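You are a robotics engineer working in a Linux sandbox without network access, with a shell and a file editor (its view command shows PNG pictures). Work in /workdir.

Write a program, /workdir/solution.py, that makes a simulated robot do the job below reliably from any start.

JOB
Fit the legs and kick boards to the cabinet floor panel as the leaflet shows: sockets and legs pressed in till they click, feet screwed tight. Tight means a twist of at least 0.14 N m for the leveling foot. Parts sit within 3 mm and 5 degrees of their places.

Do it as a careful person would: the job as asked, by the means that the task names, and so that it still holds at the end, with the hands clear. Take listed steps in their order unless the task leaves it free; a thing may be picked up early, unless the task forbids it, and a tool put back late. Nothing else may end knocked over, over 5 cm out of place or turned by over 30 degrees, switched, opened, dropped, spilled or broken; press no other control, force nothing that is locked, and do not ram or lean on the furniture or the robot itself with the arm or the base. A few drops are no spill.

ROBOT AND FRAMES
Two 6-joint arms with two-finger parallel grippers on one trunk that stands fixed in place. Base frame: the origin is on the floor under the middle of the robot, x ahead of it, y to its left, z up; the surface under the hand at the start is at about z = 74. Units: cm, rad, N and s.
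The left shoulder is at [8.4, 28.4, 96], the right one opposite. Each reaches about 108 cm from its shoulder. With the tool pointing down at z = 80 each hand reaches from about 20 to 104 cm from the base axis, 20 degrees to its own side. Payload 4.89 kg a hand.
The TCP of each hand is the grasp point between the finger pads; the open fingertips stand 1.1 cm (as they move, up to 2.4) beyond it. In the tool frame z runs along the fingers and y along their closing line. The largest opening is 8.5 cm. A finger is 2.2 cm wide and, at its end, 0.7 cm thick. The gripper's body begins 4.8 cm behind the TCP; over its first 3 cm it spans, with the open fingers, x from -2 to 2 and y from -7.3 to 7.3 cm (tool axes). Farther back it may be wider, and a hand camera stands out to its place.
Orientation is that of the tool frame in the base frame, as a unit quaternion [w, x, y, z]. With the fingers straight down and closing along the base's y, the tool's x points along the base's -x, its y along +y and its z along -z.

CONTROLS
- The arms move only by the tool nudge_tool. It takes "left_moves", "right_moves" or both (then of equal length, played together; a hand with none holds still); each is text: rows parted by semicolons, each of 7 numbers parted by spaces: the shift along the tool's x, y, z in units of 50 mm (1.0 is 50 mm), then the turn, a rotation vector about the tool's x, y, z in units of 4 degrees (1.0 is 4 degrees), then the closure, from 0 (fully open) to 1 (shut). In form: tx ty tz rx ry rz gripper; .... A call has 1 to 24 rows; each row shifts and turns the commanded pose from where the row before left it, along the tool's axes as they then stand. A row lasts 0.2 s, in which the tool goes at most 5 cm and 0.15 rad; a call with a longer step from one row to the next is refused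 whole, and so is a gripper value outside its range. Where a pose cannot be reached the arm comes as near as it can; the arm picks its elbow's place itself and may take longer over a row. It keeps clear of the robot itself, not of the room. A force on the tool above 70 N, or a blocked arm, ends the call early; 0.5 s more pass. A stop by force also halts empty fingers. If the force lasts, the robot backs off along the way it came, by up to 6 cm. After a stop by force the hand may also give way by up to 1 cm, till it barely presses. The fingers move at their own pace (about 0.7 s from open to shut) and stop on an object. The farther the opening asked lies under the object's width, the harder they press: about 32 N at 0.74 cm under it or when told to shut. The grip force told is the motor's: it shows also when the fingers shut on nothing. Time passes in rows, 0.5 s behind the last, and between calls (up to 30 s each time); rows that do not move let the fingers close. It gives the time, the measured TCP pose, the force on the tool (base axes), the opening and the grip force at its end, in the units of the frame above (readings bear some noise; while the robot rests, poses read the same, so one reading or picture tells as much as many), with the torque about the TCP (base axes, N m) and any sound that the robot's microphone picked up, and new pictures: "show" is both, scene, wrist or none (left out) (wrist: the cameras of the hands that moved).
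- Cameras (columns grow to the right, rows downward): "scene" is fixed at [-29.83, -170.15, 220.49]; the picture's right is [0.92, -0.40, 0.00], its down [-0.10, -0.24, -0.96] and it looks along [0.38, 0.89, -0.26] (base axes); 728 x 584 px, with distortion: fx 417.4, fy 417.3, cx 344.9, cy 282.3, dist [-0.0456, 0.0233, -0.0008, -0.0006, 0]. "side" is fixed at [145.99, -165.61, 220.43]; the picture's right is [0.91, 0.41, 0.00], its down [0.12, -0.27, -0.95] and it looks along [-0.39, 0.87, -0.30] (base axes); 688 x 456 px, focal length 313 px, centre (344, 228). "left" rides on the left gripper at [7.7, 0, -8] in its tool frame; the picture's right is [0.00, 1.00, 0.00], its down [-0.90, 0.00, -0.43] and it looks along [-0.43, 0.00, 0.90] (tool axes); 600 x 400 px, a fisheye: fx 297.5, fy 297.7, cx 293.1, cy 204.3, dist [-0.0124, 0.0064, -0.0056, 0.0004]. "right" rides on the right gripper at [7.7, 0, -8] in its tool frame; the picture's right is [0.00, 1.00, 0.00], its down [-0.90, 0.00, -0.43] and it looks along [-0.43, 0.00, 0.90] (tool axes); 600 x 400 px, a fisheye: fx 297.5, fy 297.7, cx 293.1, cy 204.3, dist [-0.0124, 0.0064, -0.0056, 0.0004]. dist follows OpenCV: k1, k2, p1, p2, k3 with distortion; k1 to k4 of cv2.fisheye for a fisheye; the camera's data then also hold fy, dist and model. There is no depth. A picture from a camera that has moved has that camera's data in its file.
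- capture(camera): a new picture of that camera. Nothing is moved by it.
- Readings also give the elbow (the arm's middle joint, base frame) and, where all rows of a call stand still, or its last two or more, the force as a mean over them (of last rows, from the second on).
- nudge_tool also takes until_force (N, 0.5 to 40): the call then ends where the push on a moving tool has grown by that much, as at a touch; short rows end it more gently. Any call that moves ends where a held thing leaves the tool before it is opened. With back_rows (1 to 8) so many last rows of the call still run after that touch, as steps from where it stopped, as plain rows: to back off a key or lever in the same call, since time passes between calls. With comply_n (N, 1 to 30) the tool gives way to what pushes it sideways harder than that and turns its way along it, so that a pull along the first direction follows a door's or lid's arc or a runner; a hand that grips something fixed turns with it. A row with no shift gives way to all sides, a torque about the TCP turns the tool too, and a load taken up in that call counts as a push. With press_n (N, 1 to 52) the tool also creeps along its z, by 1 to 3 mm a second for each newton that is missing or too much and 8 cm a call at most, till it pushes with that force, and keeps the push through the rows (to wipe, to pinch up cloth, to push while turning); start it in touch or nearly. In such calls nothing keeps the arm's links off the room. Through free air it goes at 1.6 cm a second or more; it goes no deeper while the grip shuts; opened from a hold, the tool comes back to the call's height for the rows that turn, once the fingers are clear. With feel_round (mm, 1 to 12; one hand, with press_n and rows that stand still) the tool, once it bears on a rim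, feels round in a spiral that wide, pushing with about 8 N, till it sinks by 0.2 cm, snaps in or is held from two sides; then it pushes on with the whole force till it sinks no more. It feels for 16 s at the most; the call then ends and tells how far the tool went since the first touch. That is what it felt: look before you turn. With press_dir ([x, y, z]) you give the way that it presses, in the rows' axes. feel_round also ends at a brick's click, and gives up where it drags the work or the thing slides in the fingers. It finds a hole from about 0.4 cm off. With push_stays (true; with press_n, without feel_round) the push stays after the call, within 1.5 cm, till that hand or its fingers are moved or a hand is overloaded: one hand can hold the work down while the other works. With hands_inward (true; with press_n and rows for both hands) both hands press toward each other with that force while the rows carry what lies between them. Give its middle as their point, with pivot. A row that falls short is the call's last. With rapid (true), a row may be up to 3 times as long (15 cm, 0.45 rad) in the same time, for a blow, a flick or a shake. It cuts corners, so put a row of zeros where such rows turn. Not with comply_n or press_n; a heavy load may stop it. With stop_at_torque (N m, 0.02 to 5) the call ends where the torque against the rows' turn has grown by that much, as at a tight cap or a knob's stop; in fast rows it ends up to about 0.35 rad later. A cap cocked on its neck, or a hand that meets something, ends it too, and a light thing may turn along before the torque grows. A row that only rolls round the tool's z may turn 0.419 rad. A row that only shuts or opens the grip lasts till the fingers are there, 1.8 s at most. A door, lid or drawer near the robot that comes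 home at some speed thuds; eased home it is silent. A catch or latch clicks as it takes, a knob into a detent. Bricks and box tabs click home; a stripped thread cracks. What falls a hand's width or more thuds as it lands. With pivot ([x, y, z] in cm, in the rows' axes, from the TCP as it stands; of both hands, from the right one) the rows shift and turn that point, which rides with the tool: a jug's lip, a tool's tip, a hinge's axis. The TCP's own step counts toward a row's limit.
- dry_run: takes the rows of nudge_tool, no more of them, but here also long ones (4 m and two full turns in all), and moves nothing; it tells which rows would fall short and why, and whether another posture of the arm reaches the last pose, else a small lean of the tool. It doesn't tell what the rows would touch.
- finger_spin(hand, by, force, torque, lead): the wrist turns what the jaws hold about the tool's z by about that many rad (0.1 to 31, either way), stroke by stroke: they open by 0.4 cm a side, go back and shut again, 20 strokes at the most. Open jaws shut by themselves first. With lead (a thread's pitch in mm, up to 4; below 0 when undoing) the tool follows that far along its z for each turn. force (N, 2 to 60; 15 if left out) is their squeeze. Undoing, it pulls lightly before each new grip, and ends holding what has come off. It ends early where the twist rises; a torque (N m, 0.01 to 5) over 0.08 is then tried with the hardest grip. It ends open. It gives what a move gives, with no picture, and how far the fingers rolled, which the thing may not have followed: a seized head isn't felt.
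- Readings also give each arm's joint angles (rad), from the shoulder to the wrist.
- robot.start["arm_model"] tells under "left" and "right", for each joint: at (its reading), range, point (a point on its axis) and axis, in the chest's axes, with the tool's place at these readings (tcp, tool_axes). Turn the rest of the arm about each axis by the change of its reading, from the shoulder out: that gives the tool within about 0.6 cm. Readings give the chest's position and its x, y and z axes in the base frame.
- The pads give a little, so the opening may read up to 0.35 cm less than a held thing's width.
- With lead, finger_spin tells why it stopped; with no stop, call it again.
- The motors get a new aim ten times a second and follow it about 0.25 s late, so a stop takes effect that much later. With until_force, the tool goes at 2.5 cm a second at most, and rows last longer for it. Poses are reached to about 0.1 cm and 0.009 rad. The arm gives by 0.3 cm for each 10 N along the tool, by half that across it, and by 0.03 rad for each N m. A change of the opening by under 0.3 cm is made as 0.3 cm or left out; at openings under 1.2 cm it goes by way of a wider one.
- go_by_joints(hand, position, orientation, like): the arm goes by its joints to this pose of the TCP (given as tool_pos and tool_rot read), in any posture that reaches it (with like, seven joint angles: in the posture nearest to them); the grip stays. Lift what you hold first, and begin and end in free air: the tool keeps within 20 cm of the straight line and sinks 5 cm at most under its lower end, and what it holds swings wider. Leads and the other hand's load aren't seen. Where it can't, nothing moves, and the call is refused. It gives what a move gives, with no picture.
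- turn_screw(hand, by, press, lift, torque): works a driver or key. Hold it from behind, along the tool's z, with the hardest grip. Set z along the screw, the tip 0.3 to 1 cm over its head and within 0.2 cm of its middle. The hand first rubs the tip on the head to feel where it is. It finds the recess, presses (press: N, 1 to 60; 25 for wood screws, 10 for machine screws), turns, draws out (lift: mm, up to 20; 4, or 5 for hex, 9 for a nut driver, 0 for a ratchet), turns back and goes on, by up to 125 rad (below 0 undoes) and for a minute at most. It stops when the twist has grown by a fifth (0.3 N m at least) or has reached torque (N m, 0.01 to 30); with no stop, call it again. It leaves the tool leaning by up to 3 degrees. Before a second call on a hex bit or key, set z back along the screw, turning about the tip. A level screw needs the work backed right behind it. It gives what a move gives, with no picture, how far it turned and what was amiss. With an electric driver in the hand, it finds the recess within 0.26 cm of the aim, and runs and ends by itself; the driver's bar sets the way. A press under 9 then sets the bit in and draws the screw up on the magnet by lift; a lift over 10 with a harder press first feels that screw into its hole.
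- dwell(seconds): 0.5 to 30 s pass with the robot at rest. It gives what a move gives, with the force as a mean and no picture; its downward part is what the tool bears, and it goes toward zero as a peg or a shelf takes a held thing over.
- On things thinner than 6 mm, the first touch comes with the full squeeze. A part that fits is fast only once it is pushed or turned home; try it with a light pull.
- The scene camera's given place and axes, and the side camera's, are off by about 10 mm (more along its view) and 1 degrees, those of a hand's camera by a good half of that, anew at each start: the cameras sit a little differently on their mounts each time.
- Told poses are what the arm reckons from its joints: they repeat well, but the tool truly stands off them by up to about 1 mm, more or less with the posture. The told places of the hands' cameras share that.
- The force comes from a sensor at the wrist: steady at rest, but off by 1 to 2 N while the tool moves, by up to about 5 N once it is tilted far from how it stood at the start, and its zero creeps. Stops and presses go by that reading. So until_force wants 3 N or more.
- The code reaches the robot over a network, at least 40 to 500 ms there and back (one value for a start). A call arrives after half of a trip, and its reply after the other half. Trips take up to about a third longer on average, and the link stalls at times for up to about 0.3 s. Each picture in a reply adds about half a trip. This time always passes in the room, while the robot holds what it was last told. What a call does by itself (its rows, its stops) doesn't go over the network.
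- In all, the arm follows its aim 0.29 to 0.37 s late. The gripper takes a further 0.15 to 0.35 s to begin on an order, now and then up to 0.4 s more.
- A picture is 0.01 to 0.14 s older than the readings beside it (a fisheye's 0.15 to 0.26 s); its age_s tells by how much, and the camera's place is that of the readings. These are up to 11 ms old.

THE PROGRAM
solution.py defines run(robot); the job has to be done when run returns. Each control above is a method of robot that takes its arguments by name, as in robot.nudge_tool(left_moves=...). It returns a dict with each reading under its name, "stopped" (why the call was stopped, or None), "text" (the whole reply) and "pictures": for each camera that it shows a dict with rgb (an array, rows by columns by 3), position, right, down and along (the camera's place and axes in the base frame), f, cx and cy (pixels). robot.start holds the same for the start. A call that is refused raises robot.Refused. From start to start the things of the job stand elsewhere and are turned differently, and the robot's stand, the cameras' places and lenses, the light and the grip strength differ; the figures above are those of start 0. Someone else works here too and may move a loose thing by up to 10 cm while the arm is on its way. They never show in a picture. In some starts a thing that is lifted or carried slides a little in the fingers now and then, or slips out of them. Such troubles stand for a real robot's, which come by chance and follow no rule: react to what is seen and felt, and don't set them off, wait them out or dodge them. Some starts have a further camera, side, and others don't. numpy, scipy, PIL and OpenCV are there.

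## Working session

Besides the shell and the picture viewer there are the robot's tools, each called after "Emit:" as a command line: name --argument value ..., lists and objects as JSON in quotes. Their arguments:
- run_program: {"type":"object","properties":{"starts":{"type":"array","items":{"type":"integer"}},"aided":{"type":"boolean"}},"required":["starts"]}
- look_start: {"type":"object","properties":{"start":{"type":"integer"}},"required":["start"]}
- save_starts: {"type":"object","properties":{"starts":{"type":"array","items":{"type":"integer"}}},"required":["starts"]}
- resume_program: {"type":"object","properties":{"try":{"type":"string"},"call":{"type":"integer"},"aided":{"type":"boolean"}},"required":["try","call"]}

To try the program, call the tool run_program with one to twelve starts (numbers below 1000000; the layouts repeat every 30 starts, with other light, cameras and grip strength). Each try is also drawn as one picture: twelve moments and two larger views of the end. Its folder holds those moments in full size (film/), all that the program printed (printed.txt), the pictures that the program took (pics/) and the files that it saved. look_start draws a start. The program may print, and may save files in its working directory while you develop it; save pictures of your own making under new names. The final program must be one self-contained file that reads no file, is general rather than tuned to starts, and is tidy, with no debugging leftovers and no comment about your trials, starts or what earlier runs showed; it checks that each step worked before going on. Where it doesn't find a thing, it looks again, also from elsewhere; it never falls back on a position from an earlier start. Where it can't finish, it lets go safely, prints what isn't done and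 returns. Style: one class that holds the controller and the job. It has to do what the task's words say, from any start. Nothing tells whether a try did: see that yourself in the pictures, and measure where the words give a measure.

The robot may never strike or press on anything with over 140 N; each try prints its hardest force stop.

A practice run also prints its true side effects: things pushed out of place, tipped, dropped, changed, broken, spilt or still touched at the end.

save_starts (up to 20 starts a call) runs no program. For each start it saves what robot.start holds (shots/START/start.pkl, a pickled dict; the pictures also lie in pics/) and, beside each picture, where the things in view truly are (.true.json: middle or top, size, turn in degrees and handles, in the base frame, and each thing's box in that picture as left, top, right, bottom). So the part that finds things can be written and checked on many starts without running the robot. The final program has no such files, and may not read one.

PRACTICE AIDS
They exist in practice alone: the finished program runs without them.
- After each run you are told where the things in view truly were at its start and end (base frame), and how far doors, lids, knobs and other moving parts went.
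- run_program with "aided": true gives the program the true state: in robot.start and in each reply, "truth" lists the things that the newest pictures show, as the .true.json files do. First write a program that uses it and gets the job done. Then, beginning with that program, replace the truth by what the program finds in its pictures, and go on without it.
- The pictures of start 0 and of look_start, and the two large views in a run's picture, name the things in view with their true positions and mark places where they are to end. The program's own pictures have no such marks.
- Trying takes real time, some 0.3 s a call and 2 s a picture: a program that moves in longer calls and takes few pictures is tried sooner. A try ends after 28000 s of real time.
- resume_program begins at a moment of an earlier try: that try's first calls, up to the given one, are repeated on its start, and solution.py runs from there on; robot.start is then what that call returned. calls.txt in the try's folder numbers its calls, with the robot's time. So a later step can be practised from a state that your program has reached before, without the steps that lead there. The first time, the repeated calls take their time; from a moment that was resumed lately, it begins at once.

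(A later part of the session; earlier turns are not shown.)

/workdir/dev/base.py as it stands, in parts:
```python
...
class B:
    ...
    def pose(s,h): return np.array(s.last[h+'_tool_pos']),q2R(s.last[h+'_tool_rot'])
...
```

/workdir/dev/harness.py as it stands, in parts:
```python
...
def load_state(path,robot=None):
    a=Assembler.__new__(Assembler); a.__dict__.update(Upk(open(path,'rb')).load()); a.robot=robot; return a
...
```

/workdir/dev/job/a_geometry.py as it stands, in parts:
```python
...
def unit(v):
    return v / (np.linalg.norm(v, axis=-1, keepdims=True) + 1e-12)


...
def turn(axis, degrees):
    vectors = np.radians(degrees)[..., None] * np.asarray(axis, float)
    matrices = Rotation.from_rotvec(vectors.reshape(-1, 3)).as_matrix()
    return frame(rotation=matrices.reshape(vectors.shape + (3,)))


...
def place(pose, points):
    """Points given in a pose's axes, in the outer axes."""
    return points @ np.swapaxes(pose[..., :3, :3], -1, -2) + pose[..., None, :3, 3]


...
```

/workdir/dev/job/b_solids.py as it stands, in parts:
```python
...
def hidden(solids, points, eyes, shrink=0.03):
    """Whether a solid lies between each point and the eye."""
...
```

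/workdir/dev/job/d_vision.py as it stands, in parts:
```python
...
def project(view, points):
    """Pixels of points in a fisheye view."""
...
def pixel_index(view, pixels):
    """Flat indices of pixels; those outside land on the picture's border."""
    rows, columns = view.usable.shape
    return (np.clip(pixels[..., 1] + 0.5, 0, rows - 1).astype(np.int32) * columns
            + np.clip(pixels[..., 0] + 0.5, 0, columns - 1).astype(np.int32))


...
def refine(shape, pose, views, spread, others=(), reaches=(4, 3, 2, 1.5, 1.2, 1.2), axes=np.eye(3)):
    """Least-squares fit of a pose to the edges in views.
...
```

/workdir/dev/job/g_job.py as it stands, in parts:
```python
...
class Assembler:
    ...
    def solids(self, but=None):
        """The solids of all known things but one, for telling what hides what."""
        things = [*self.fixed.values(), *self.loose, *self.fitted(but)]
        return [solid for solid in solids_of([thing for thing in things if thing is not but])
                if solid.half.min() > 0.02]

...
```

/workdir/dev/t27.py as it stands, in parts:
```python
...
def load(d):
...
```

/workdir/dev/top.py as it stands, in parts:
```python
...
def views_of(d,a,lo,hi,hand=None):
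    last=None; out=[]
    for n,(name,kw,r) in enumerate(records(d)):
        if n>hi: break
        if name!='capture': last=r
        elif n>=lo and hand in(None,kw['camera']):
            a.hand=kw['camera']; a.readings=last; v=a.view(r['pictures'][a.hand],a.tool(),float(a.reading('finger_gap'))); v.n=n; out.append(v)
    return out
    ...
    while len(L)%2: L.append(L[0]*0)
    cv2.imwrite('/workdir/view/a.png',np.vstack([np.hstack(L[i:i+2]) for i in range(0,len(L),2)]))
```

```bash
cd /workdir; grep -nE 'TROUBLE|plan |inspect|take|=====|leg ' runs/017_start88/log.txt | sed -n 1,60p | cut -c1-230; ls runs/017_start88/
```

```text
6:[  19   37.3    51]       leg [ 62.51 -20.3   76.76] tilt 90.0 az -66.8 0.75
7:[  19   37.3    51]       leg [ 73.47 -13.47  75.65] tilt 90.0 az -2.7 0.74
8:[  19   37.3    51]       leg [ 84.94 -24.14  76.82] tilt 89.9 az -5.3 0.73
9:[  19   37.3    51]       leg [ 85.14 -14.95  75.61] tilt 90.0 az 153.6 0.7
22:[  36  101.4    74] ===== socket [8.5 9.5]
23:[  36  101.4    74] plan left socket [68.14 22.45 77.13] tilt 0.1 az -90.6 cost 0.4 final True open 6.1 lean 10->10 cam [-6.47 -6.47  8.62] tcp [-0.12 -0.12  2.07] goal [86.99 -5.94 76.5 ] (0.0s)
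24:[  41  134.8    74] take [68.13 22.42 77.14] tilt 1.2 az -90.2 moved [0.04 1.23] score [0.7] gap 3.96 26.7 F [-0.1 -0.1  0.6] | truth d [ 0.03 -0.08  0.04] yaw -90.0 tilt 0
33:[  53  163.6    75] ===== socket [-8.5  9.5]
34:[  53  163.6    75] plan left socket [88.14 22.58 77.15] tilt 0.1 az -97.4 cost 0.1 final True open 6.1 lean 0->0 cam [-0.   -7.7  10.09] tcp [0.   0.   2.09] goal [86.86 11.04 76.53] (0.0s)
35:[  58  175.2    75] take [88.13 22.5  77.14] tilt 1.1 az -97.3 moved [0.08 1.09] score [0.78] gap 4.04 26.7 F [ 0.1 -0.2  0.4] | truth d [ 0.13 -0.    0.04] yaw -90.0 tilt 0
44:[  70  203.3    75] ===== socket [ 8.5 -9.5]
45:[  70  203.3    75] plan left socket [68.12 30.99 77.13] tilt 0.1 az -115.3 cost 0.1 final True open 6.1 lean 0->0 cam [ 3.85 -6.67 10.09] tcp [0.   0.   2.09] goal [68.03 -6.15 76.48] (0.0s)
46:[  75  214.6    76] take [68.12 30.95 77.13] tilt 1.2 az -115.3 moved [0.04 1.12] score [0.8] gap 4.08 26.9 F [ 0.2 -0.3  0.2] | truth d [0.12 0.05 0.03] yaw -90.0 tilt 0
55:[  87  243.9    76] ===== socket [-8.5 -9.5]
56:[  87  243.9    76] plan left socket [78.14 22.5  77.14] tilt 0.1 az -88.4 cost 0.1 final True open 6.1 lean 0->0 cam [-1.99 -7.44 10.09] tcp [0.   0.   2.09] goal [67.88 10.94 76.58] (0.0s)
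57:[  92  255.1    76] take [78.15 22.46 77.13] tilt 1.4 az -88.2 moved [0.04 1.31] score [0.77] gap 4.0 26.3 F [0.1 0.  0.3] | truth d [ 0.15 -0.04  0.03] yaw -90.0 tilt 0
66:[ 104  282.8    76] ===== leg [-8.5  9.5]
67:[ 104  282.8    81] plan left leg [ 85.14 -14.95  75.61] tilt 90.0 az 153.6 cost 8.5 final True open 4.2 lean 25->70 cam [-6.16  1.65 11.02] tcp [-1.44  0.39  1.04] goal [86.91 11.06 80.61] (4.6s)
68:[ 109  297.8    83] inspect leg [ 85.16 -14.83  75.61] tilt 90.0 az -26.5 0.65 moved [  0.12 179.99] | truth d [0.06 0.07 0.01] yaw 63.0 tilt 90
69:[ 109  297.8    89] plan left leg [ 62.51 -20.3   76.76] tilt 90.0 az -66.8 cost 8.6 final False open 5.2 lean 0->0 cam [-9.19  0.    8.2 ] tcp [-1.19  0.    0.5 ] goal [73.48  2.46 77.47] (6.1s)
70:[ 114  316.9    91] inspect leg [ 62.56 -20.27  76.81] tilt 90.0 az -66.8 0.7 moved [0.07 0.07] | truth d [ 0.16 -0.07  0.01] yaw 27.0 tilt 89
71:[ 114  316.9    98] plan left leg [ 62.56 -20.27  76.81] tilt 90.0 az -66.8 cost 8.6 final False open 5.2 lean 0->0 cam [-9.19 -0.   -7.2 ] tcp [-1.19  0.    0.5 ] goal [77.48  2.49 77.47] (7.0s)
72:[ 119  335.7    98] take [ 62.57 -20.21  76.84] tilt 91.2 az -66.7 moved [0.07 1.17] score [0.65] gap 3.12 27.0 F [-0.1  0.   0.4] | truth d [-0.03 -0.11  0.04] yaw 24.0 tilt 90
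75:[ 128  354.4    99] plan right leg [77.48  2.49 77.47] tilt 90.0 az -44.6 cost 5.8 final True open 5.2 lean 30->60 cam [-11.81   0.    -1.57] tcp [-1.03  0.    1.1 ] goal [86.91 11.06 80.61] (1.1s)
76:[ 134  373.7   101] inspect leg [77.45  2.56 77.39] tilt 89.9 az -44.4 0.69 moved [0.11 0.21] | truth d [ 0.05 -0.04 -0.01] yaw 45.0 tilt 90
77:[ 134  373.7   102] plan right leg [77.45  2.56 77.39] tilt 89.9 az -44.4 cost 5.8 final True open 5.2 lean 30->60 cam [-11.81  -0.    -1.57] tcp [-1.03 -0.    1.1 ] goal [86.91 11.06 80.61] (0.7s)
78:[ 139  386.9   102] take [77.42  2.53 77.46] tilt 89.7 az -44.7 moved [0.08 0.33] score [0.72] gap 3.16 26.7 F [ 0.5 -2.1  0.9] | truth d [ 0.02 -0.07  0.06] yaw 45.0 tilt 90
93:[ 164  439.8   103] ===== leg [8.5 9.5]
94:[ 164  439.8   109] plan right leg [ 84.94 -24.14  76.82] tilt 89.9 az -5.3 cost 9.3 final False open 5.2 lean 15->0 cam [-9.26  2.48 -7.2 ] tcp [-1.54  0.41  0.5 ] goal [ 68.17 -20.66  76.76] (6.5s)
95:[ 170  462.8   111] inspect leg [ 85.01 -24.11  76.79] tilt 90.0 az -5.1 0.69 moved [0.08 0.22] | truth d [ 0.11 -0.11 -0.01] yaw 85.0 tilt 90
96:[ 170  462.8   119] plan right leg [ 85.01 -24.11  76.79] tilt 90.0 az -5.1 cost 9.3 final False open 5.2 lean 15->0 cam [-9.26  2.48 -7.2 ] tcp [-1.54  0.41  0.5 ] goal [ 68.17 -20.66  76.76] (7.9s)
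97:[ 175  483.1   120] take [ 84.99 -24.16  76.81] tilt 91.2 az -5.7 moved [0.05 1.32] score [0.69] gap 3.16 26.8 F [-0.1 -0.5  0.5] | truth d [ 0.09 -0.06  0.01] yaw 85.0 tilt 90
100:[ 182  497.7   120] plan right leg [ 68.17 -20.66  76.76] tilt 89.9 az -7.1 cost 4.6 final True open 5.2 lean 40->50 cam [-11.58   3.1    2.41] tcp [-0.88  0.24  3.17] goal [86.88 -6.11 80.6 ] (0.2s)
101:[ 188  513.5   122] inspect leg [ 68.22 -20.46  76.8 ] tilt 90.0 az -6.6 0.69 moved [ 0.22 14.96] | truth d [ 0.12 -0.06 -0.  ] yaw 83.0 tilt 90
102:[ 188  513.5   123] plan right leg [ 68.22 -20.46  76.8 ] tilt 90.0 az -6.6 cost 4.7 final True open 5.2 lean 40->50 cam [-11.99   0.     2.41] tcp [-0.91  0.    3.17] goal [86.88 -6.11 80.6 ] (0.1s)
103:[ 193  527.7   123] take [ 68.16 -20.51  76.81] tilt 89.2 az -6.9 moved [0.08 0.83] score [0.77] gap 3.16 27.0 F [ 0.9 -3.1  1.1] | truth d [ 0.06 -0.11  0.01] yaw 84.0 tilt 90
112:[ 205  557.4   123] ===== leg [-8.5 -9.5]
113:[ 205  557.4   125] plan right leg [ 85.16 -14.83  75.61] tilt 90.0 az -26.5 cost 6.6 final True open 4.2 lean 25->70 cam [-11.25  -3.01  -3.46] tcp [-1.44 -0.39  1.04] goal [67.95 10.94 80.59] (1.4s)
114:[ 212  574.2   125] take [ 85.09 -14.95  75.64] tilt 90.4 az -26.2 moved [0.13 0.51] score [0.72] gap 3.16 26.7 F [ 0.5 -1.4  1.2] | truth d [-0.01 -0.15  0.04] yaw 63.0 tilt 90
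147:[ 279  704.7   130] TROUBLE 44 is not a number from 0.5 to 40
149:[ 281  709.9   130] ===== leg [-8.5 -9.5]
151:[ 283  713.2   131]   part leg True 0.44 [ 0.02 -0.04 -0.05] tilt 0.2 az 0.0
154:[ 288  730.2   131] TROUBLE 45 is not a number from 0.5 to 40
155:[ 290  734.1   131] ===== leg [-8.5 -9.5]
157:[ 292  736.5   132]   part leg True 0.43 [ 0.02 -0.03 -0.1 ] tilt 0.4 az 0.0
160:[ 297  753.0   132] TROUBLE 45 is not a number from 0.5 to 40
161:[ 299  757.1   132] ===== leg [-8.5 -9.5]
163:[ 301  759.4   132]   part leg True 0.44 [ 0.01  0.03 -0.24] tilt 1.7 az 0.0
166:[ 306  775.8   132] TROUBLE 45 is not a number from 0.5 to 40
167:[ 308  779.8   132] ===== leg [-8.5 -9.5]
169:[ 310  782.1   133]   part leg True 0.45 [ 0.01  0.03 -0.22] tilt 1.5 az 0.0
172:[ 315  798.8   133] TROUBLE 45 is not a number from 0.5 to 40
173:[ 317  802.9   133] ===== leg [-8.5 -9.5]
175:[ 319  805.2   133]   part leg True 0.45 [ 0.    0.02 -0.22] tilt 1.5 az 0.0
178:[ 324  821.8   133] TROUBLE 45 is not a number from 0.5 to 40
calls.pkl
calls.txt
film
film.png
log.txt
ov
pics
printed.txt
solution.py
st_0036_socket.pkl
st_0053_socket.pkl
st_0070_socket.pkl
st_0087_socket.pkl
st_0104_leg.pkl
st_0164_leg.pkl
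st_0205_leg.pkl
st_0281_leg.pkl
st_0290_leg.pkl
st_0299_leg.pkl
st_0308_leg.pkl
st_0317_leg.pkl
```

```bash
cd /workdir; cat > dev/t29.py <<'E'
from top import *
d=sys.argv[1]; a=load_state(d+'/'+sys.argv[2]); lo,hi=int(sys.argv[3]),int(sys.argv[4]); xy=np.array(eval(sys.argv[5]))
t=min(a.loose,key=lambda t:np.linalg.norm(t.pose[:2,3]-xy))
V=views_of(d,a,lo,hi); L=[]
for v in V:
    u=project(v,t.pose[None,:3,3])[0]
    if not v.usable.flat[pixel_index(v,u)] or np.linalg.norm(v.camera[:3,3]-t.pose[:3,3])>50: continue
    im=(255*(v.shot[0]['rgb']/255.)**.7).astype('uint8')[...,::-1]
    r=int(9*297/np.linalg.norm(v.camera[:3,3]-t.pose[:3,3]))
    c=cv2.resize(cv2.getRectSubPix(np.ascontiguousarray(im),(2*r,2*r),tuple(map(float,u))),(330,330),interpolation=cv2.INTER_CUBIC)
    for end,col in((1,(0,0,255)),(-1,(255,0,0))):
        q=(project(v,place(t.pose,np.array([[0,0,4.25*end]])))[0]-u)*330/(2*r)+165
        cv2.circle(c,tuple(map(int,q)),2,col,-1)
    cv2.putText(c,str(v.n),(5,20),0,.6,(0,255,255),2); L.append(c)
while len(L)%4: L.append(L[0]*0)
cv2.imwrite('/workdir/view/a.png',np.vstack([np.hstack(L[i:i+4]) for i in range(0,len(L),4)]))
E
cd dev && python3 t29.py ../runs/017_start88 st_0104_leg.pkl 1 109 '(85.1,-14.9)' && echo ok
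```

```text
ok
```

View /workdir/view/a.png

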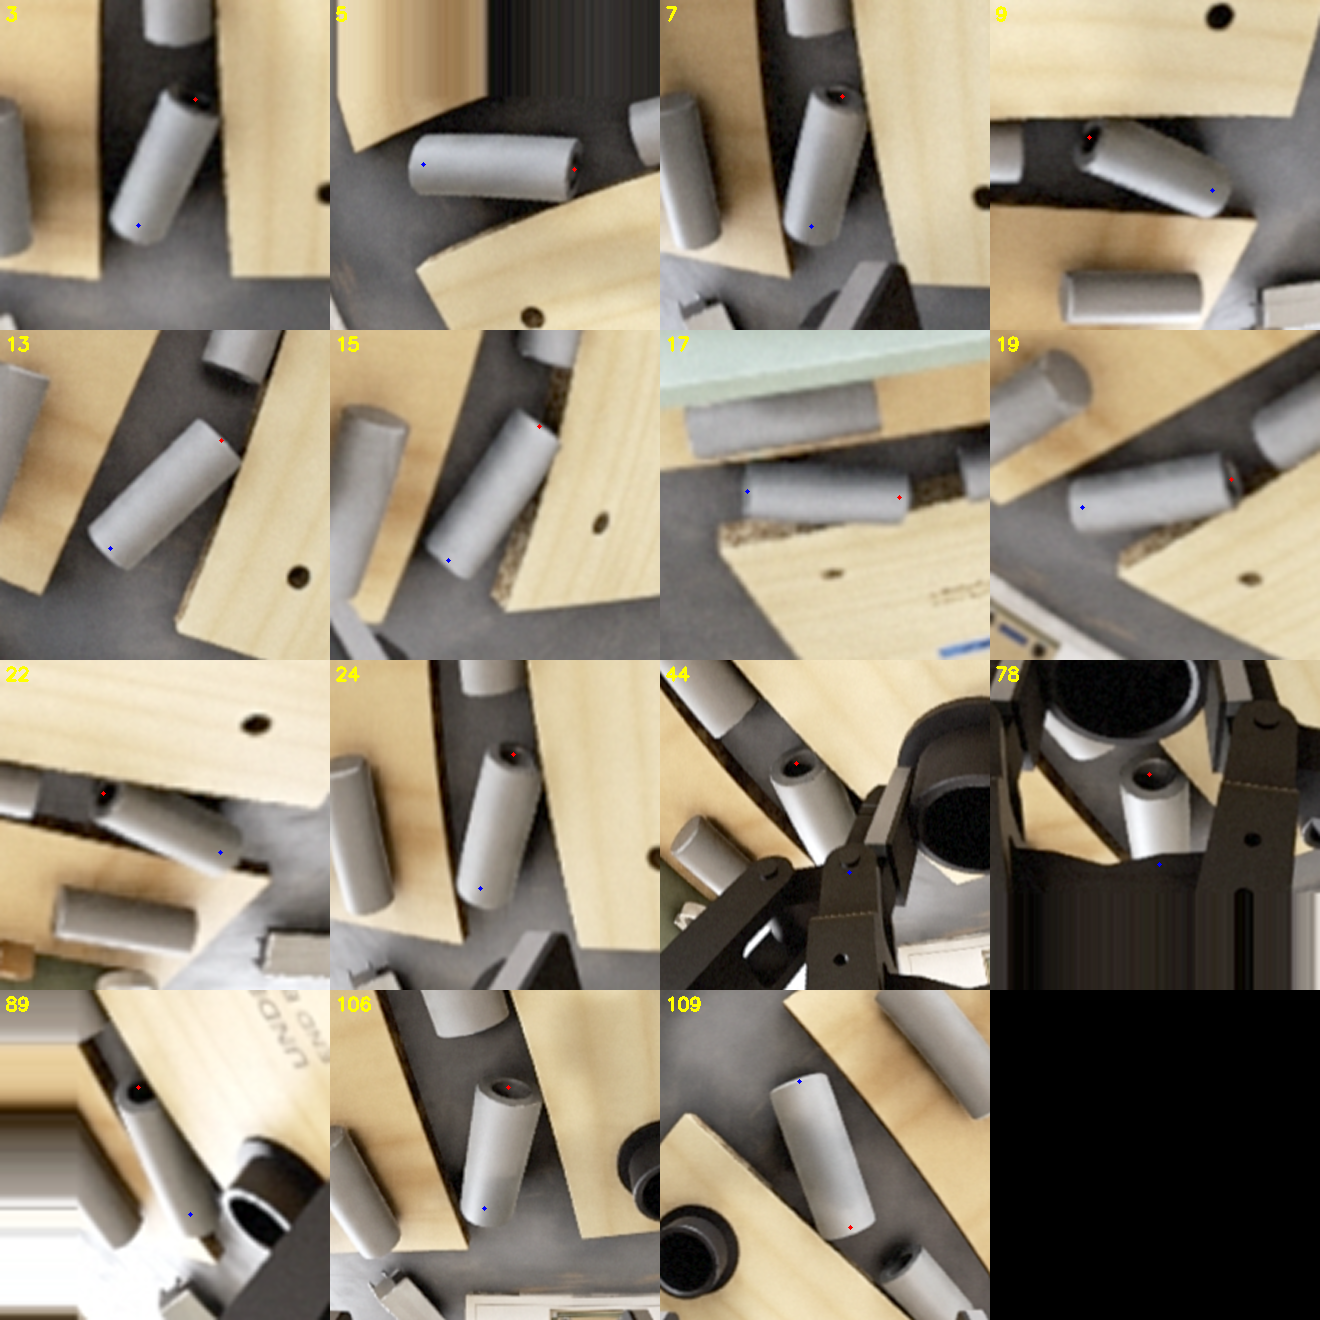

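```bash
cd /workdir/dev; cat > t30.py <<'E'
from top import *
rows=[]
ring=turn(Z,np.arange(0,360,30.))[:,:3,0]
for d in sorted(glob.glob('../runs/01[567]_start*')):
    S=sorted(glob.glob(d+'/st_*leg.pkl'))
    if not S: continue
    a=load_state(S[0]); n0=int(S[0].split('st_')[-1][:4])
    legs=[t for t in a.loose if t.shape is LEG]
    # views until the first leg is taken
    import re
    first=min(int(m) for m in re.findall(r'\[ *(\d+) [^\]]*\] take .*gap 3\.[01]',open(d+'/log.txt').read()) if int(m)>n0)
    V=views_of(d,a,1,first-3)
    for k,t in enumerate(legs):
        others=a.solids(t)
        for v in V:
            eye=v.camera[:3,3]
            if np.linalg.norm(eye-t.pose[:3,3])>45: continue
            if v.n>36 and v.n<n0: continue
            pose=t.pose if v.n<=36 else refine(LEG,t.pose,[v],[.2,.2,.05,1,1,2],others)
            for end in (1,-1):
                pts=place(pose,np.r_[0.25*ring,0.6*ring,1.25*ring]+end*4.25*Z); idx=pixel_index(v,project(v,pts))
                facing=end*unit(eye-pts[0])@pose[:3,2]
                if facing>0.2 and v.usable.flat[idx].all() and hidden(others,pts,eye,.1).sum()<9:
                    rows.append((d[-10:],k,v.n,end,facing,np.linalg.norm(eye-pts[0]),v.tone[idx,0]))
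pickle.dump(rows,open('bore.pkl','wb')); print(len(rows))
E
time python3 t30.py
```

```text
485
real	0m51.552s
user	0m49.943s
sys	0m1.467s
```

```bash
cd /workdir/dev; cat > t31.py <<'E'
import pickle,numpy as np
np.set_printoptions(precision=2,suppress=True,linewidth=200)
R=pickle.load(open('bore.pkl','rb'))
def m0(t): return np.median(t[24:])-np.median(t[:12])
def m1(t): return np.median(t[24:])-np.percentile(t[:24],15)
def m2(t): return np.percentile(t[24:],75)-np.percentile(t[:24],15)
def m3(t): return np.ptp(np.percentile(t,[12,80]))
for f in (m0,m1,m2,m3):
  for lo,hi in((.2,.3),(.3,.45),(.45,1)):
    A={e:np.array([f(r[6]) for r in R if r[3]==e and lo<r[4]<=hi]) for e in(1,-1)}
    print(f.__name__,lo,len(A[1]),np.percentile(A[1],[0,2,5,10,50]),'|',len(A[-1]),np.percentile(A[-1],[50,90,95,98,100]))
for r in R:
    if r[4]>.3 and (r[3]==1 and m1(r[6])<.45 or r[3]==-1 and m1(r[6])>.15): print(r[:4],np.array([r[4],r[5],m0(r[6]),m1(r[6]),m2(r[6]),m3(r[6])]))
E
python3 t31.py
```

```text
m0 0.2 22 [-0.39 -0.31 -0.2  -0.05  0.52] | 28 [0.21 1.62 1.81 1.85 1.87]
m0 0.3 63 [-0.4  -0.31 -0.02  0.23  1.45] | 40 [0.11 0.33 0.43 0.65 0.72]
m0 0.45 275 [-0.34 -0.06 -0.01  0.24  2.34] | 57 [0.03 0.21 1.22 1.74 1.93]
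m1 0.2 22 [0.02 0.02 0.03 0.18 0.92] | 28 [0.27 1.66 1.84 1.87 1.9 ]
m1 0.3 63 [-0.21  0.    0.03  0.53  1.66] | 40 [0.19 0.4  0.47 0.87 1.03]
m1 0.45 275 [-0.28  0.01  0.05  0.51  2.6 ] | 57 [0.14 0.31 1.27 1.83 1.98]
m2 0.2 22 [0.03 0.09 0.19 0.26 1.04] | 28 [0.46 1.94 2.2  2.7  3.23]
m2 0.3 63 [0.09 0.1  0.14 0.85 1.87] | 40 [0.37 0.83 1.16 1.2  1.3 ]
m2 0.45 275 [0.01 0.04 0.11 0.72 2.66] | 57 [0.3  0.74 1.75 2.   2.1 ]
m3 0.2 22 [0.03 0.08 0.16 0.19 0.94] | 28 [0.3  1.46 1.76 2.01 2.24]
m3 0.3 63 [0.06 0.11 0.16 0.66 1.58] | 40 [0.23 0.54 0.94 1.05 1.25]
m3 0.45 275 [0.02 0.1  0.13 0.79 2.54] | 57 [0.28 0.56 0.93 1.66 1.89]
('15_start31', 0, 145, 1) [ 0.96 13.76 -0.04  0.    0.03  0.1 ]
('15_start31', 0, 162, 1) [ 0.36 19.83  0.04  0.1   0.14  0.19]
('15_start31', 0, 167, 1) [ 0.61 15.48 -0.02  0.07  0.2   0.21]
('15_start31', 0, 222, 1) [ 0.7  30.03 -0.15  0.14  0.25  0.35]
('15_start31', 0, 243, 1) [ 0.74 18.21 -0.04  0.29  0.31  1.14]
('15_start31', 0, 276, 1) [ 0.95 14.33  0.04  0.05  0.05  0.05]
('15_start31', 1, 224, 1) [ 0.62 32.95  0.03  0.07  0.09  0.08]
('15_start31', 2, 162, 1) [ 0.33 21.86 -0.02  0.02  0.1   0.11]
('15_start31', 2, 222, 1) [ 0.68 30.62 -0.02  0.03  0.11  0.15]
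('15_start31', 2, 224, 1) [ 0.55 31.21 -0.04  0.02  0.06  0.1 ]
('15_start31', 2, 243, 1) [ 0.66 20.36 -0.05 -0.02  0.03  0.99]
('15_start31', 2, 276, 1) [ 0.82 16.66  0.08  0.1   0.13  0.1 ]
('15_start31', 2, 287, 1) [ 0.64 14.21  0.    0.21  0.29  0.66]
('15_start31', 2, 289, 1) [ 0.56 16.42 -0.05 -0.02  0.03  0.1 ]
('15_start31', 3, 222, 1) [ 0.64 32.53  0.18  0.31  0.49  0.4 ]
('15_start31', 3, 243, 1) [ 0.56 23.92  0.04  0.06  0.3   0.13]
('15_start31', 3, 269, 1) [ 0.45 30.54 -0.02 -0.    0.09  0.06]
('15_start31', 3, 287, 1) [ 0.7  12.98 -0.01  0.01  0.1   0.13]
('15_start31', 3, 289, 1) [ 0.6  15.27  0.04  0.09  0.12  0.14]
('15_start31', 3, 291, 1) [ 0.98 14.24 -0.    0.04  0.09  0.11]
('15_start41', 3, 17, 1) [ 0.71 36.93 -0.01  0.03  0.35  0.12]
('15_start43', 0, 121, 1) [ 0.93 13.47 -0.34 -0.28  0.02  0.54]
('15_start43', 0, 161, 1) [ 0.32 27.14 -0.03  0.01  0.09  0.1 ]
('15_start43', 1, 141, 1) [ 0.99 14.22 -0.07 -0.04  0.01  0.09]
('15_start43', 1, 164, 1) [ 0.59 14.56  0.02  0.05  0.09  0.11]
('15_start43', 2, 161, 1) [ 0.48 17.8  -0.32  0.24  0.43  0.86]
('15_start43', 2, 164, 1) [ 0.62 13.85 -0.06 -0.03  0.04  0.1 ]
('15_start43', 2, 166, 1) [ 0.95 11.36 -0.28  0.02  0.31  0.55]
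('15_start43', 3, 15, -1) [ 0.47 32.97  0.11  0.2   0.33  0.26]
('15_start43', 3, 19, -1) [ 0.5  36.2   0.22  0.25  0.38  0.2 ]
('15_start43', 3, 164, -1) [ 0.44 17.76  0.05  0.32  0.45  0.62]
('16_start35', 1, 9, -1) [ 0.37 35.65  0.16  0.27  0.81  0.5 ]
('16_start35', 3, 3, -1) [ 0.4  39.56  0.72  1.03  1.16  0.93]
('16_start35', 3, 11, -1) [ 0.44 32.21  0.11  0.38  0.59  0.53]
('16_start35', 3, 122, -1) [ 0.47 21.58  1.93  1.98  2.1   1.89]
('16_start37', 1, 15, -1) [ 0.43 31.57  0.32  0.4   0.52  0.33]
('16_start37', 1, 19, -1) [ 0.4  34.67  0.42  0.46  0.93  0.21]
('16_start37', 3, 107, 1) [ 0.59 24.02  0.01  0.14  0.3   0.35]
('16_start37', 3, 112, 1) [ 0.37 18.42  0.12  0.15  0.18  0.16]
('16_start37', 3, 115, -1) [ 0.46 17.82  1.78  1.88  2.03  1.74]
('16_start42', 2, 3, -1) [ 0.32 40.13  0.19  0.26  0.39  0.21]
('16_start42', 2, 9, -1) [ 0.65 33.28  0.1   0.32  0.62  0.4 ]
('16_start42', 3, 7, -1) [ 0.4  34.9   0.11  0.16  0.28  0.14]
('16_start45', 0, 7, -1) [ 0.52 33.57  0.12  0.2   0.37  0.23]
('16_start45', 0, 9, -1) [ 0.65 34.56  0.16  0.27  0.37  0.32]
('16_start48', 0, 15, -1) [ 0.33 33.18  0.16  0.3   0.61  0.37]
('16_start48', 1, 19, -1) [ 0.34 30.67  0.14  0.36  0.62  0.34]
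('16_start56', 1, 24, -1) [ 0.52 35.15  0.08  0.18  0.37  0.33]
('16_start58', 0, 9, -1) [ 0.41 35.6   0.11  0.16  0.26  0.14]
('16_start58', 2, 3, -1) [ 0.4  42.38  0.38  0.38  0.5   0.35]
('16_start58', 2, 7, -1) [ 0.32 39.44  0.23  0.28  0.4   0.16]
('16_start58', 2, 11, -1) [ 0.66 38.43  0.06  0.2   0.37  0.3 ]
('16_start58', 2, 19, -1) [ 0.56 38.83  0.12  0.19  0.39  0.18]
('16_start58', 2, 24, -1) [ 0.3  40.15  0.12  0.23  0.37  0.22]
('17_start32', 1, 103, 1) [ 0.48 18.61  0.01  0.01  0.04  0.02]
('17_start32', 1, 106, -1) [ 0.32 18.97  0.64  0.82  1.17  0.99]
('17_start32', 1, 115, -1) [ 0.72 26.84  0.85  0.89  1.68  0.72]
('17_start32', 2, 103, -1) [ 0.62 26.29  0.2   0.23  0.92  0.9 ]
('17_start34', 1, 3, -1) [ 0.44 40.    0.11  0.28  0.52  0.42]
('17_start34', 1, 7, -1) [ 0.5  31.35 -0.01  0.15  0.38  0.33]
('17_start34', 1, 9, -1) [ 0.59 30.01  0.19  0.31  0.4   0.43]
('17_start34', 3, 19, -1) [ 0.54 34.58  0.08  0.19  0.51  0.41]
('17_start36', 2, 7, -1) [ 0.39 37.24  0.16  0.22  0.33  0.29]
('17_start36', 2, 9, -1) [ 0.56 35.68  0.1   0.22  0.28  0.34]
('17_start36', 2, 24, -1) [ 0.39 36.53  0.24  0.3   0.51  0.32]
('17_start38', 1, 5, -1) [ 0.42 30.52  0.16  0.32  0.47  0.46]
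('17_start38', 1, 9, -1) [ 0.5  34.59  0.11  0.21  0.39  0.46]
('17_start38', 3, 11, -1) [ 0.42 37.72  0.26  0.45  1.3   1.25]
('17_start38', 3, 15, -1) [ 0.45 33.93  0.12  0.2   0.29  0.28]
('17_start38', 3, 19, -1) [ 0.66 38.19  0.16  0.28  0.32  0.28]
('17_start38', 3, 109, -1) [ 0.48 24.66  0.1   0.24  0.37  0.32]
('17_start72', 2, 3, -1) [ 0.32 39.04  0.15  0.23  0.39  0.27]
('17_start72', 2, 9, -1) [ 0.64 31.92  0.07  0.25  0.44  0.33]
('17_start72', 3, 107, -1) [ 0.48 23.24  0.2   0.28  0.54  0.24]
('17_start86', 2, 127, -1) [ 0.55 20.11  1.17  1.21  1.81  0.72]
('17_start86', 2, 129, -1) [ 0.48 19.41  1.45  1.5   1.73  1.05]
('17_start86', 3, 124, 1) [ 0.42 17.89 -0.4  -0.21  0.61  0.73]
('17_start86', 3, 129, 1) [ 0.84 10.34 -0.    0.16  0.27  0.36]
('17_start88', 2, 3, -1) [ 0.4  42.43  0.17  0.2   0.31  0.17]
('17_start88', 2, 7, -1) [ 0.32 39.93  0.18  0.19  0.29  0.11]
```

```bash
cd /workdir; for d in runs/016_start33 runs/017_start63; do echo $d; grep -n -A14 '===== connector' $d/log.txt | head -24 | cut -c1-250; done; grep -c LOST runs/01[4567]*/log.txt; grep -B3 LOST runs/01[4567]*/log.txt | grep -E 'take|LOST' | cut -c1-220
```

```text
runs/016_start33
141:[ 258  677.4    90] ===== connector [-12.3 -13.3]
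142-[ 258  677.4    92] TROUBLE no connector can be gripped where it lies
143:[ 258  677.4    92] ===== connector [-12.3 -13.3]
144-[ 264  692.5    98]   panel d [-0.03 -0.01 -0.04] [-0.01  0.01 -0.12] score 0.70 | truth d [-0.   -0.07  0.04] yaw -93.0 tilt 0
145-[ 274  715.7   135]    found connector [102.54 -28.13  76.13] tilt 90.1 az -177.6 0.59
146-[ 274  715.7   135] survey right panel:0.46 rack:0.63 leaflet:0.50 tray:0.77
147-[ 274  715.7   135]       connector [102.54 -28.13  76.13] tilt 90.1 az -177.6 0.59
148-[ 274  715.7   135] missing {}
149-[ 274  715.7   137] TROUBLE no connector can be gripped where it lies
150:[ 274  715.7   137] ===== connector [-12.3 -13.3]
151-[ 280  758.5   142]   panel d [-0.    0.    0.01] [-0.02 -0.02  0.03] score 0.69 | truth d [-0.01 -0.06  0.05] yaw -93.0 tilt 0
152-[ 290  782.8   180]    found connector [102.62 -29.35  76.11] tilt 90.0 az 2.3 0.6
153-[ 290  782.8   180] survey right panel:0.46 rack:0.66 leaflet:0.50 tray:0.77
154-[ 290  782.8   180]       connector [102.62 -29.35  76.11] tilt 90.0 az 2.3 0.6
155-[ 290  782.8   180] missing {}
156-[ 290  782.8   182] TROUBLE no connector can be gripped where it lies
157:[ 290  782.8   182] ===== connector [-12.3 -13.3]
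158-[ 296  825.9   187]   panel d [ 0.   -0.01 -0.04] [ 0.1  -0.03  0.03] score 0.70 | truth d [-0.   -0.07  0.01] yaw -93.0 tilt 0
159-[ 306  849.2   221]    found connector [102.6  -28.18  76.06] tilt 91.4 az -177.8 0.61
160-[ 306  849.2   221] survey right panel:0.46 rack:0.65 leaflet:0.50 tray:0.77
161-[ 306  849.2   221]       connector [102.6  -28.18  76.06] tilt 91.4 az -177.8 0.61
162-[ 306  849.2   221] missing {}
163-[ 306  849.2   223] plan right connector [102.6  -28.18  76.06] tilt 91.4 az -177.8 cost 10.2 final False open 5.1 lean 21->20 cam [-6.1   0.6   7.81] tcp [-1.22  0.6  -2.16] goal [ 73.23 -30.89  77.34] (1.6s)
164-[ 311  890.3   228] inspect connector [102.55 -29.32  76.17] tilt 90.0 az 2.3 0.77 moved [  1.15 179.84] | truth d [-0.07 -0.02  0.07] yaw -88.0 tilt 90
runs/017_start63
138:[ 231  546.6    86] ===== connector [-12.3 -13.3]
139-[ 231  546.6    89] plan right connector [102.55 -29.2   76.1 ] tilt 90.0 az 2.4 cost 14.6 final False open 5.1 lean 20->20 cam [ -5.78   0.6  -10.52] tcp [-0.9   0.6  -0.55] goal [ 73.14 -30.77  77.36] (3.2s)
140-[ 237  563.4    94] inspect connector [102.53 -29.21  76.11] tilt 90.0 az 2.4 0.65 moved [0.03 0.07] | truth d [-0.1  -0.01  0.01] yaw -88.0 tilt 90
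141-[ 237  563.4    97] plan right connector [102.53 -29.21  76.11] tilt 90.0 az 2.4 cost 14.5 final False open 5.1 lean 20->20 cam [ -5.78   0.6  -10.52] tcp [-0.9   0.6  -0.55] goal [ 73.14 -30.77  77.36] (3.0s)
142-[ 242  579.5    97] take [102.54 -29.18  76.08] tilt 89.5 az 2.5 moved [0.05 0.58] score [0.61] gap 3.04 36.6 F [1.8 2.  1.2] | truth d [-0.08  0.02 -0.12] yaw -88.0 tilt 90
143-[ 247  587.9    97]   held d [-0.25 -0.04 -0.04] [-0.03 -0.1   0.19] score [0.49 0.49] | truth d [ 0.1   0.05 -0.02] yaw -90.0 tilt 90
144-[ 249  592.6    97]   row STOP err [0.24 0.37] r p [ 72.34 -30.21  78.11] F [1.4 2.  2.5] T [-0.23  0.29 -0.05] gap 3.04 in row 14 (right hand): force; 's line, as far along as the to
145-[ 251  596.7    97] plan right connector [ 73.14 -30.77  77.36] tilt 90.1 az 0.1 cost 4.6 final True open 5.1 lean 30->60 cam [-11.9    0.6    0.58] tcp [-1.12  0.6   3.25] goal [ 70.29 -20.5   83.95] (0.0s)
146-[ 257  610.6   102] inspect connector [ 72.95 -30.82  77.26] tilt 89.6 az 0.3 0.62 moved [0.22 0.69] | truth d [-0.05 -0.03 -0.05] yaw -89.0 tilt 90
147-[ 257  610.6   102] plan right connector [ 72.95 -30.82  77.26] tilt 89.6 az 0.3 cost 4.6 final True open 5.1 lean 30->60 cam [-11.9    0.6    0.58] tcp [-1.12  0.6   3.25] goal [ 70.29 -20.5   83.95] (0.0s)
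148-[ 262  624.9   102] take [ 73.07 -30.8   77.24] tilt 89.8 az 0.3 moved [0.13 0.21] score [0.8] gap 3.04 37.1 F [-0.1  0.7  1.1] | truth d [ 0.07  0.09 -0.06] yaw -90.0 tilt 90
149-[ 264  629.4   102]   LOST r p [ 76.21 -30.28  94.31] F [-0.7  0.5  0.5] T [-0.04 -0.12  0.05] gap 0.0 in row 6 (right hand): the held thing left the tool; the comma
150-[ 264  629.4   102] TROUBLE the connector is not in the fingers
151:[ 264  629.4   102] ===== connector [-12.3 -13.3]
152-[ 270  641.6   107]   panel d [-0.03  0.01 -0.04] [ 0.04  0.02 -0.02] score 0.65 | truth d [ 0.   -0.02  0.01] yaw -93.0 tilt 0
153-[ 280  662.0   143]    found connector [ 78.26 -24.85  76.  ] tilt 89.8 az -3.3 0.7
154-[ 280  662.0   143] survey right panel:0.73 rack:0.62 leaflet:0.76 tray:0.79
155-[ 280  662.0   143]       connector [ 78.26 -24.85  76.  ] tilt 89.8 az -3.3 0.7
156-[ 280  662.0   143] missing {}
157-[ 280  662.0   149] TROUBLE no connector can be gripped where it lies
158:[ 280  662.0   149] ===== connector [-12.3 -13.3]
159-[ 286  703.3   153]   panel d [-0.    0.   -0.03] [ 0.01  0.01 -0.04] score 0.67 | truth d [ 0.   -0.01 -0.02] yaw -93.0 tilt 0
160-[ 296  724.3   187]    found connector [ 78.33 -23.71  76.11] tilt 90.0 az 176.7 0.68
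161-[ 296  724.3   187] survey right panel:0.73 rack:0.62 leaflet:0.76 tray:0.79
runs/014_start0/log.txt:0
runs/014_start22/log.txt:0
runs/015_start31/log.txt:0
runs/015_start39/log.txt:0
runs/015_start41/log.txt:0
runs/015_start43/log.txt:0
runs/016_start33/log.txt:0
runs/016_start35/log.txt:0
runs/016_start37/log.txt:0
runs/016_start42/log.txt:0
runs/016_start45/log.txt:0
runs/016_start48/log.txt:0
runs/016_start56/log.txt:1
runs/016_start58/log.txt:0
runs/017_start32/log.txt:0
runs/017_start34/log.txt:0
runs/017_start36/log.txt:0
runs/017_start38/log.txt:1
runs/017_start63/log.txt:1
runs/017_start72/log.txt:0
runs/017_start86/log.txt:0
runs/017_start88/log.txt:0
runs/016_start56/log.txt-[ 171  512.5   120] take [ 64.14 -25.55  75.61] tilt 89.0 az 0.7 moved [0.09 1.05] score [0.78] gap 3.2 34.7 F [ 0.4  0.3 -0.1] | truth d [-0.06  0.05  0.01] yaw 91.0 tilt 90
runs/016_start56/log.txt:[ 172  514.4   120]   LOST r p [ 64.6  -25.21  80.36] F [0.3 0.1 0.5] T [ 0.01  0.03 -0.03] gap 1.68 in row 6 (right hand): the held thing left the tool; the comma
runs/017_start38/log.txt-[ 228  546.2    88] take [ 85.33 -59.15  78.16] tilt 0.5 az -1.6 moved [0.02 0.44] score [0.77] gap 1.19 30.2 F [ 0.2 -0.2  0.1] | truth d [ 0.1  -0.03  0.08] yaw -2.0 tilt 1
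runs/017_start38/log.txt:[ 231  551.5    88]   LOST r p [ 80.21 -42.06  89.22] F [ 0.3 -0.8  0.2] T [0.15 0.04 0.01] gap 0.0 in row 5 (right hand): the held thing left the tool; the comma
runs/017_start63/log.txt-[ 262  624.9   102] take [ 73.07 -30.8   77.24] tilt 89.8 az 0.3 moved [0.13 0.21] score [0.8] gap 3.04 37.1 F [-0.1  0.7  1.1] | truth d [ 0.07  0.09 -0.06] yaw -90.0 tilt 90
runs/017_start63/log.txt:[ 264  629.4   102]   LOST r p [ 76.21 -30.28  94.31] F [-0.7  0.5  0.5] T [-0.04 -0.12  0.05] gap 0.0 in row 6 (right hand): the held thing left the tool; the comma
```

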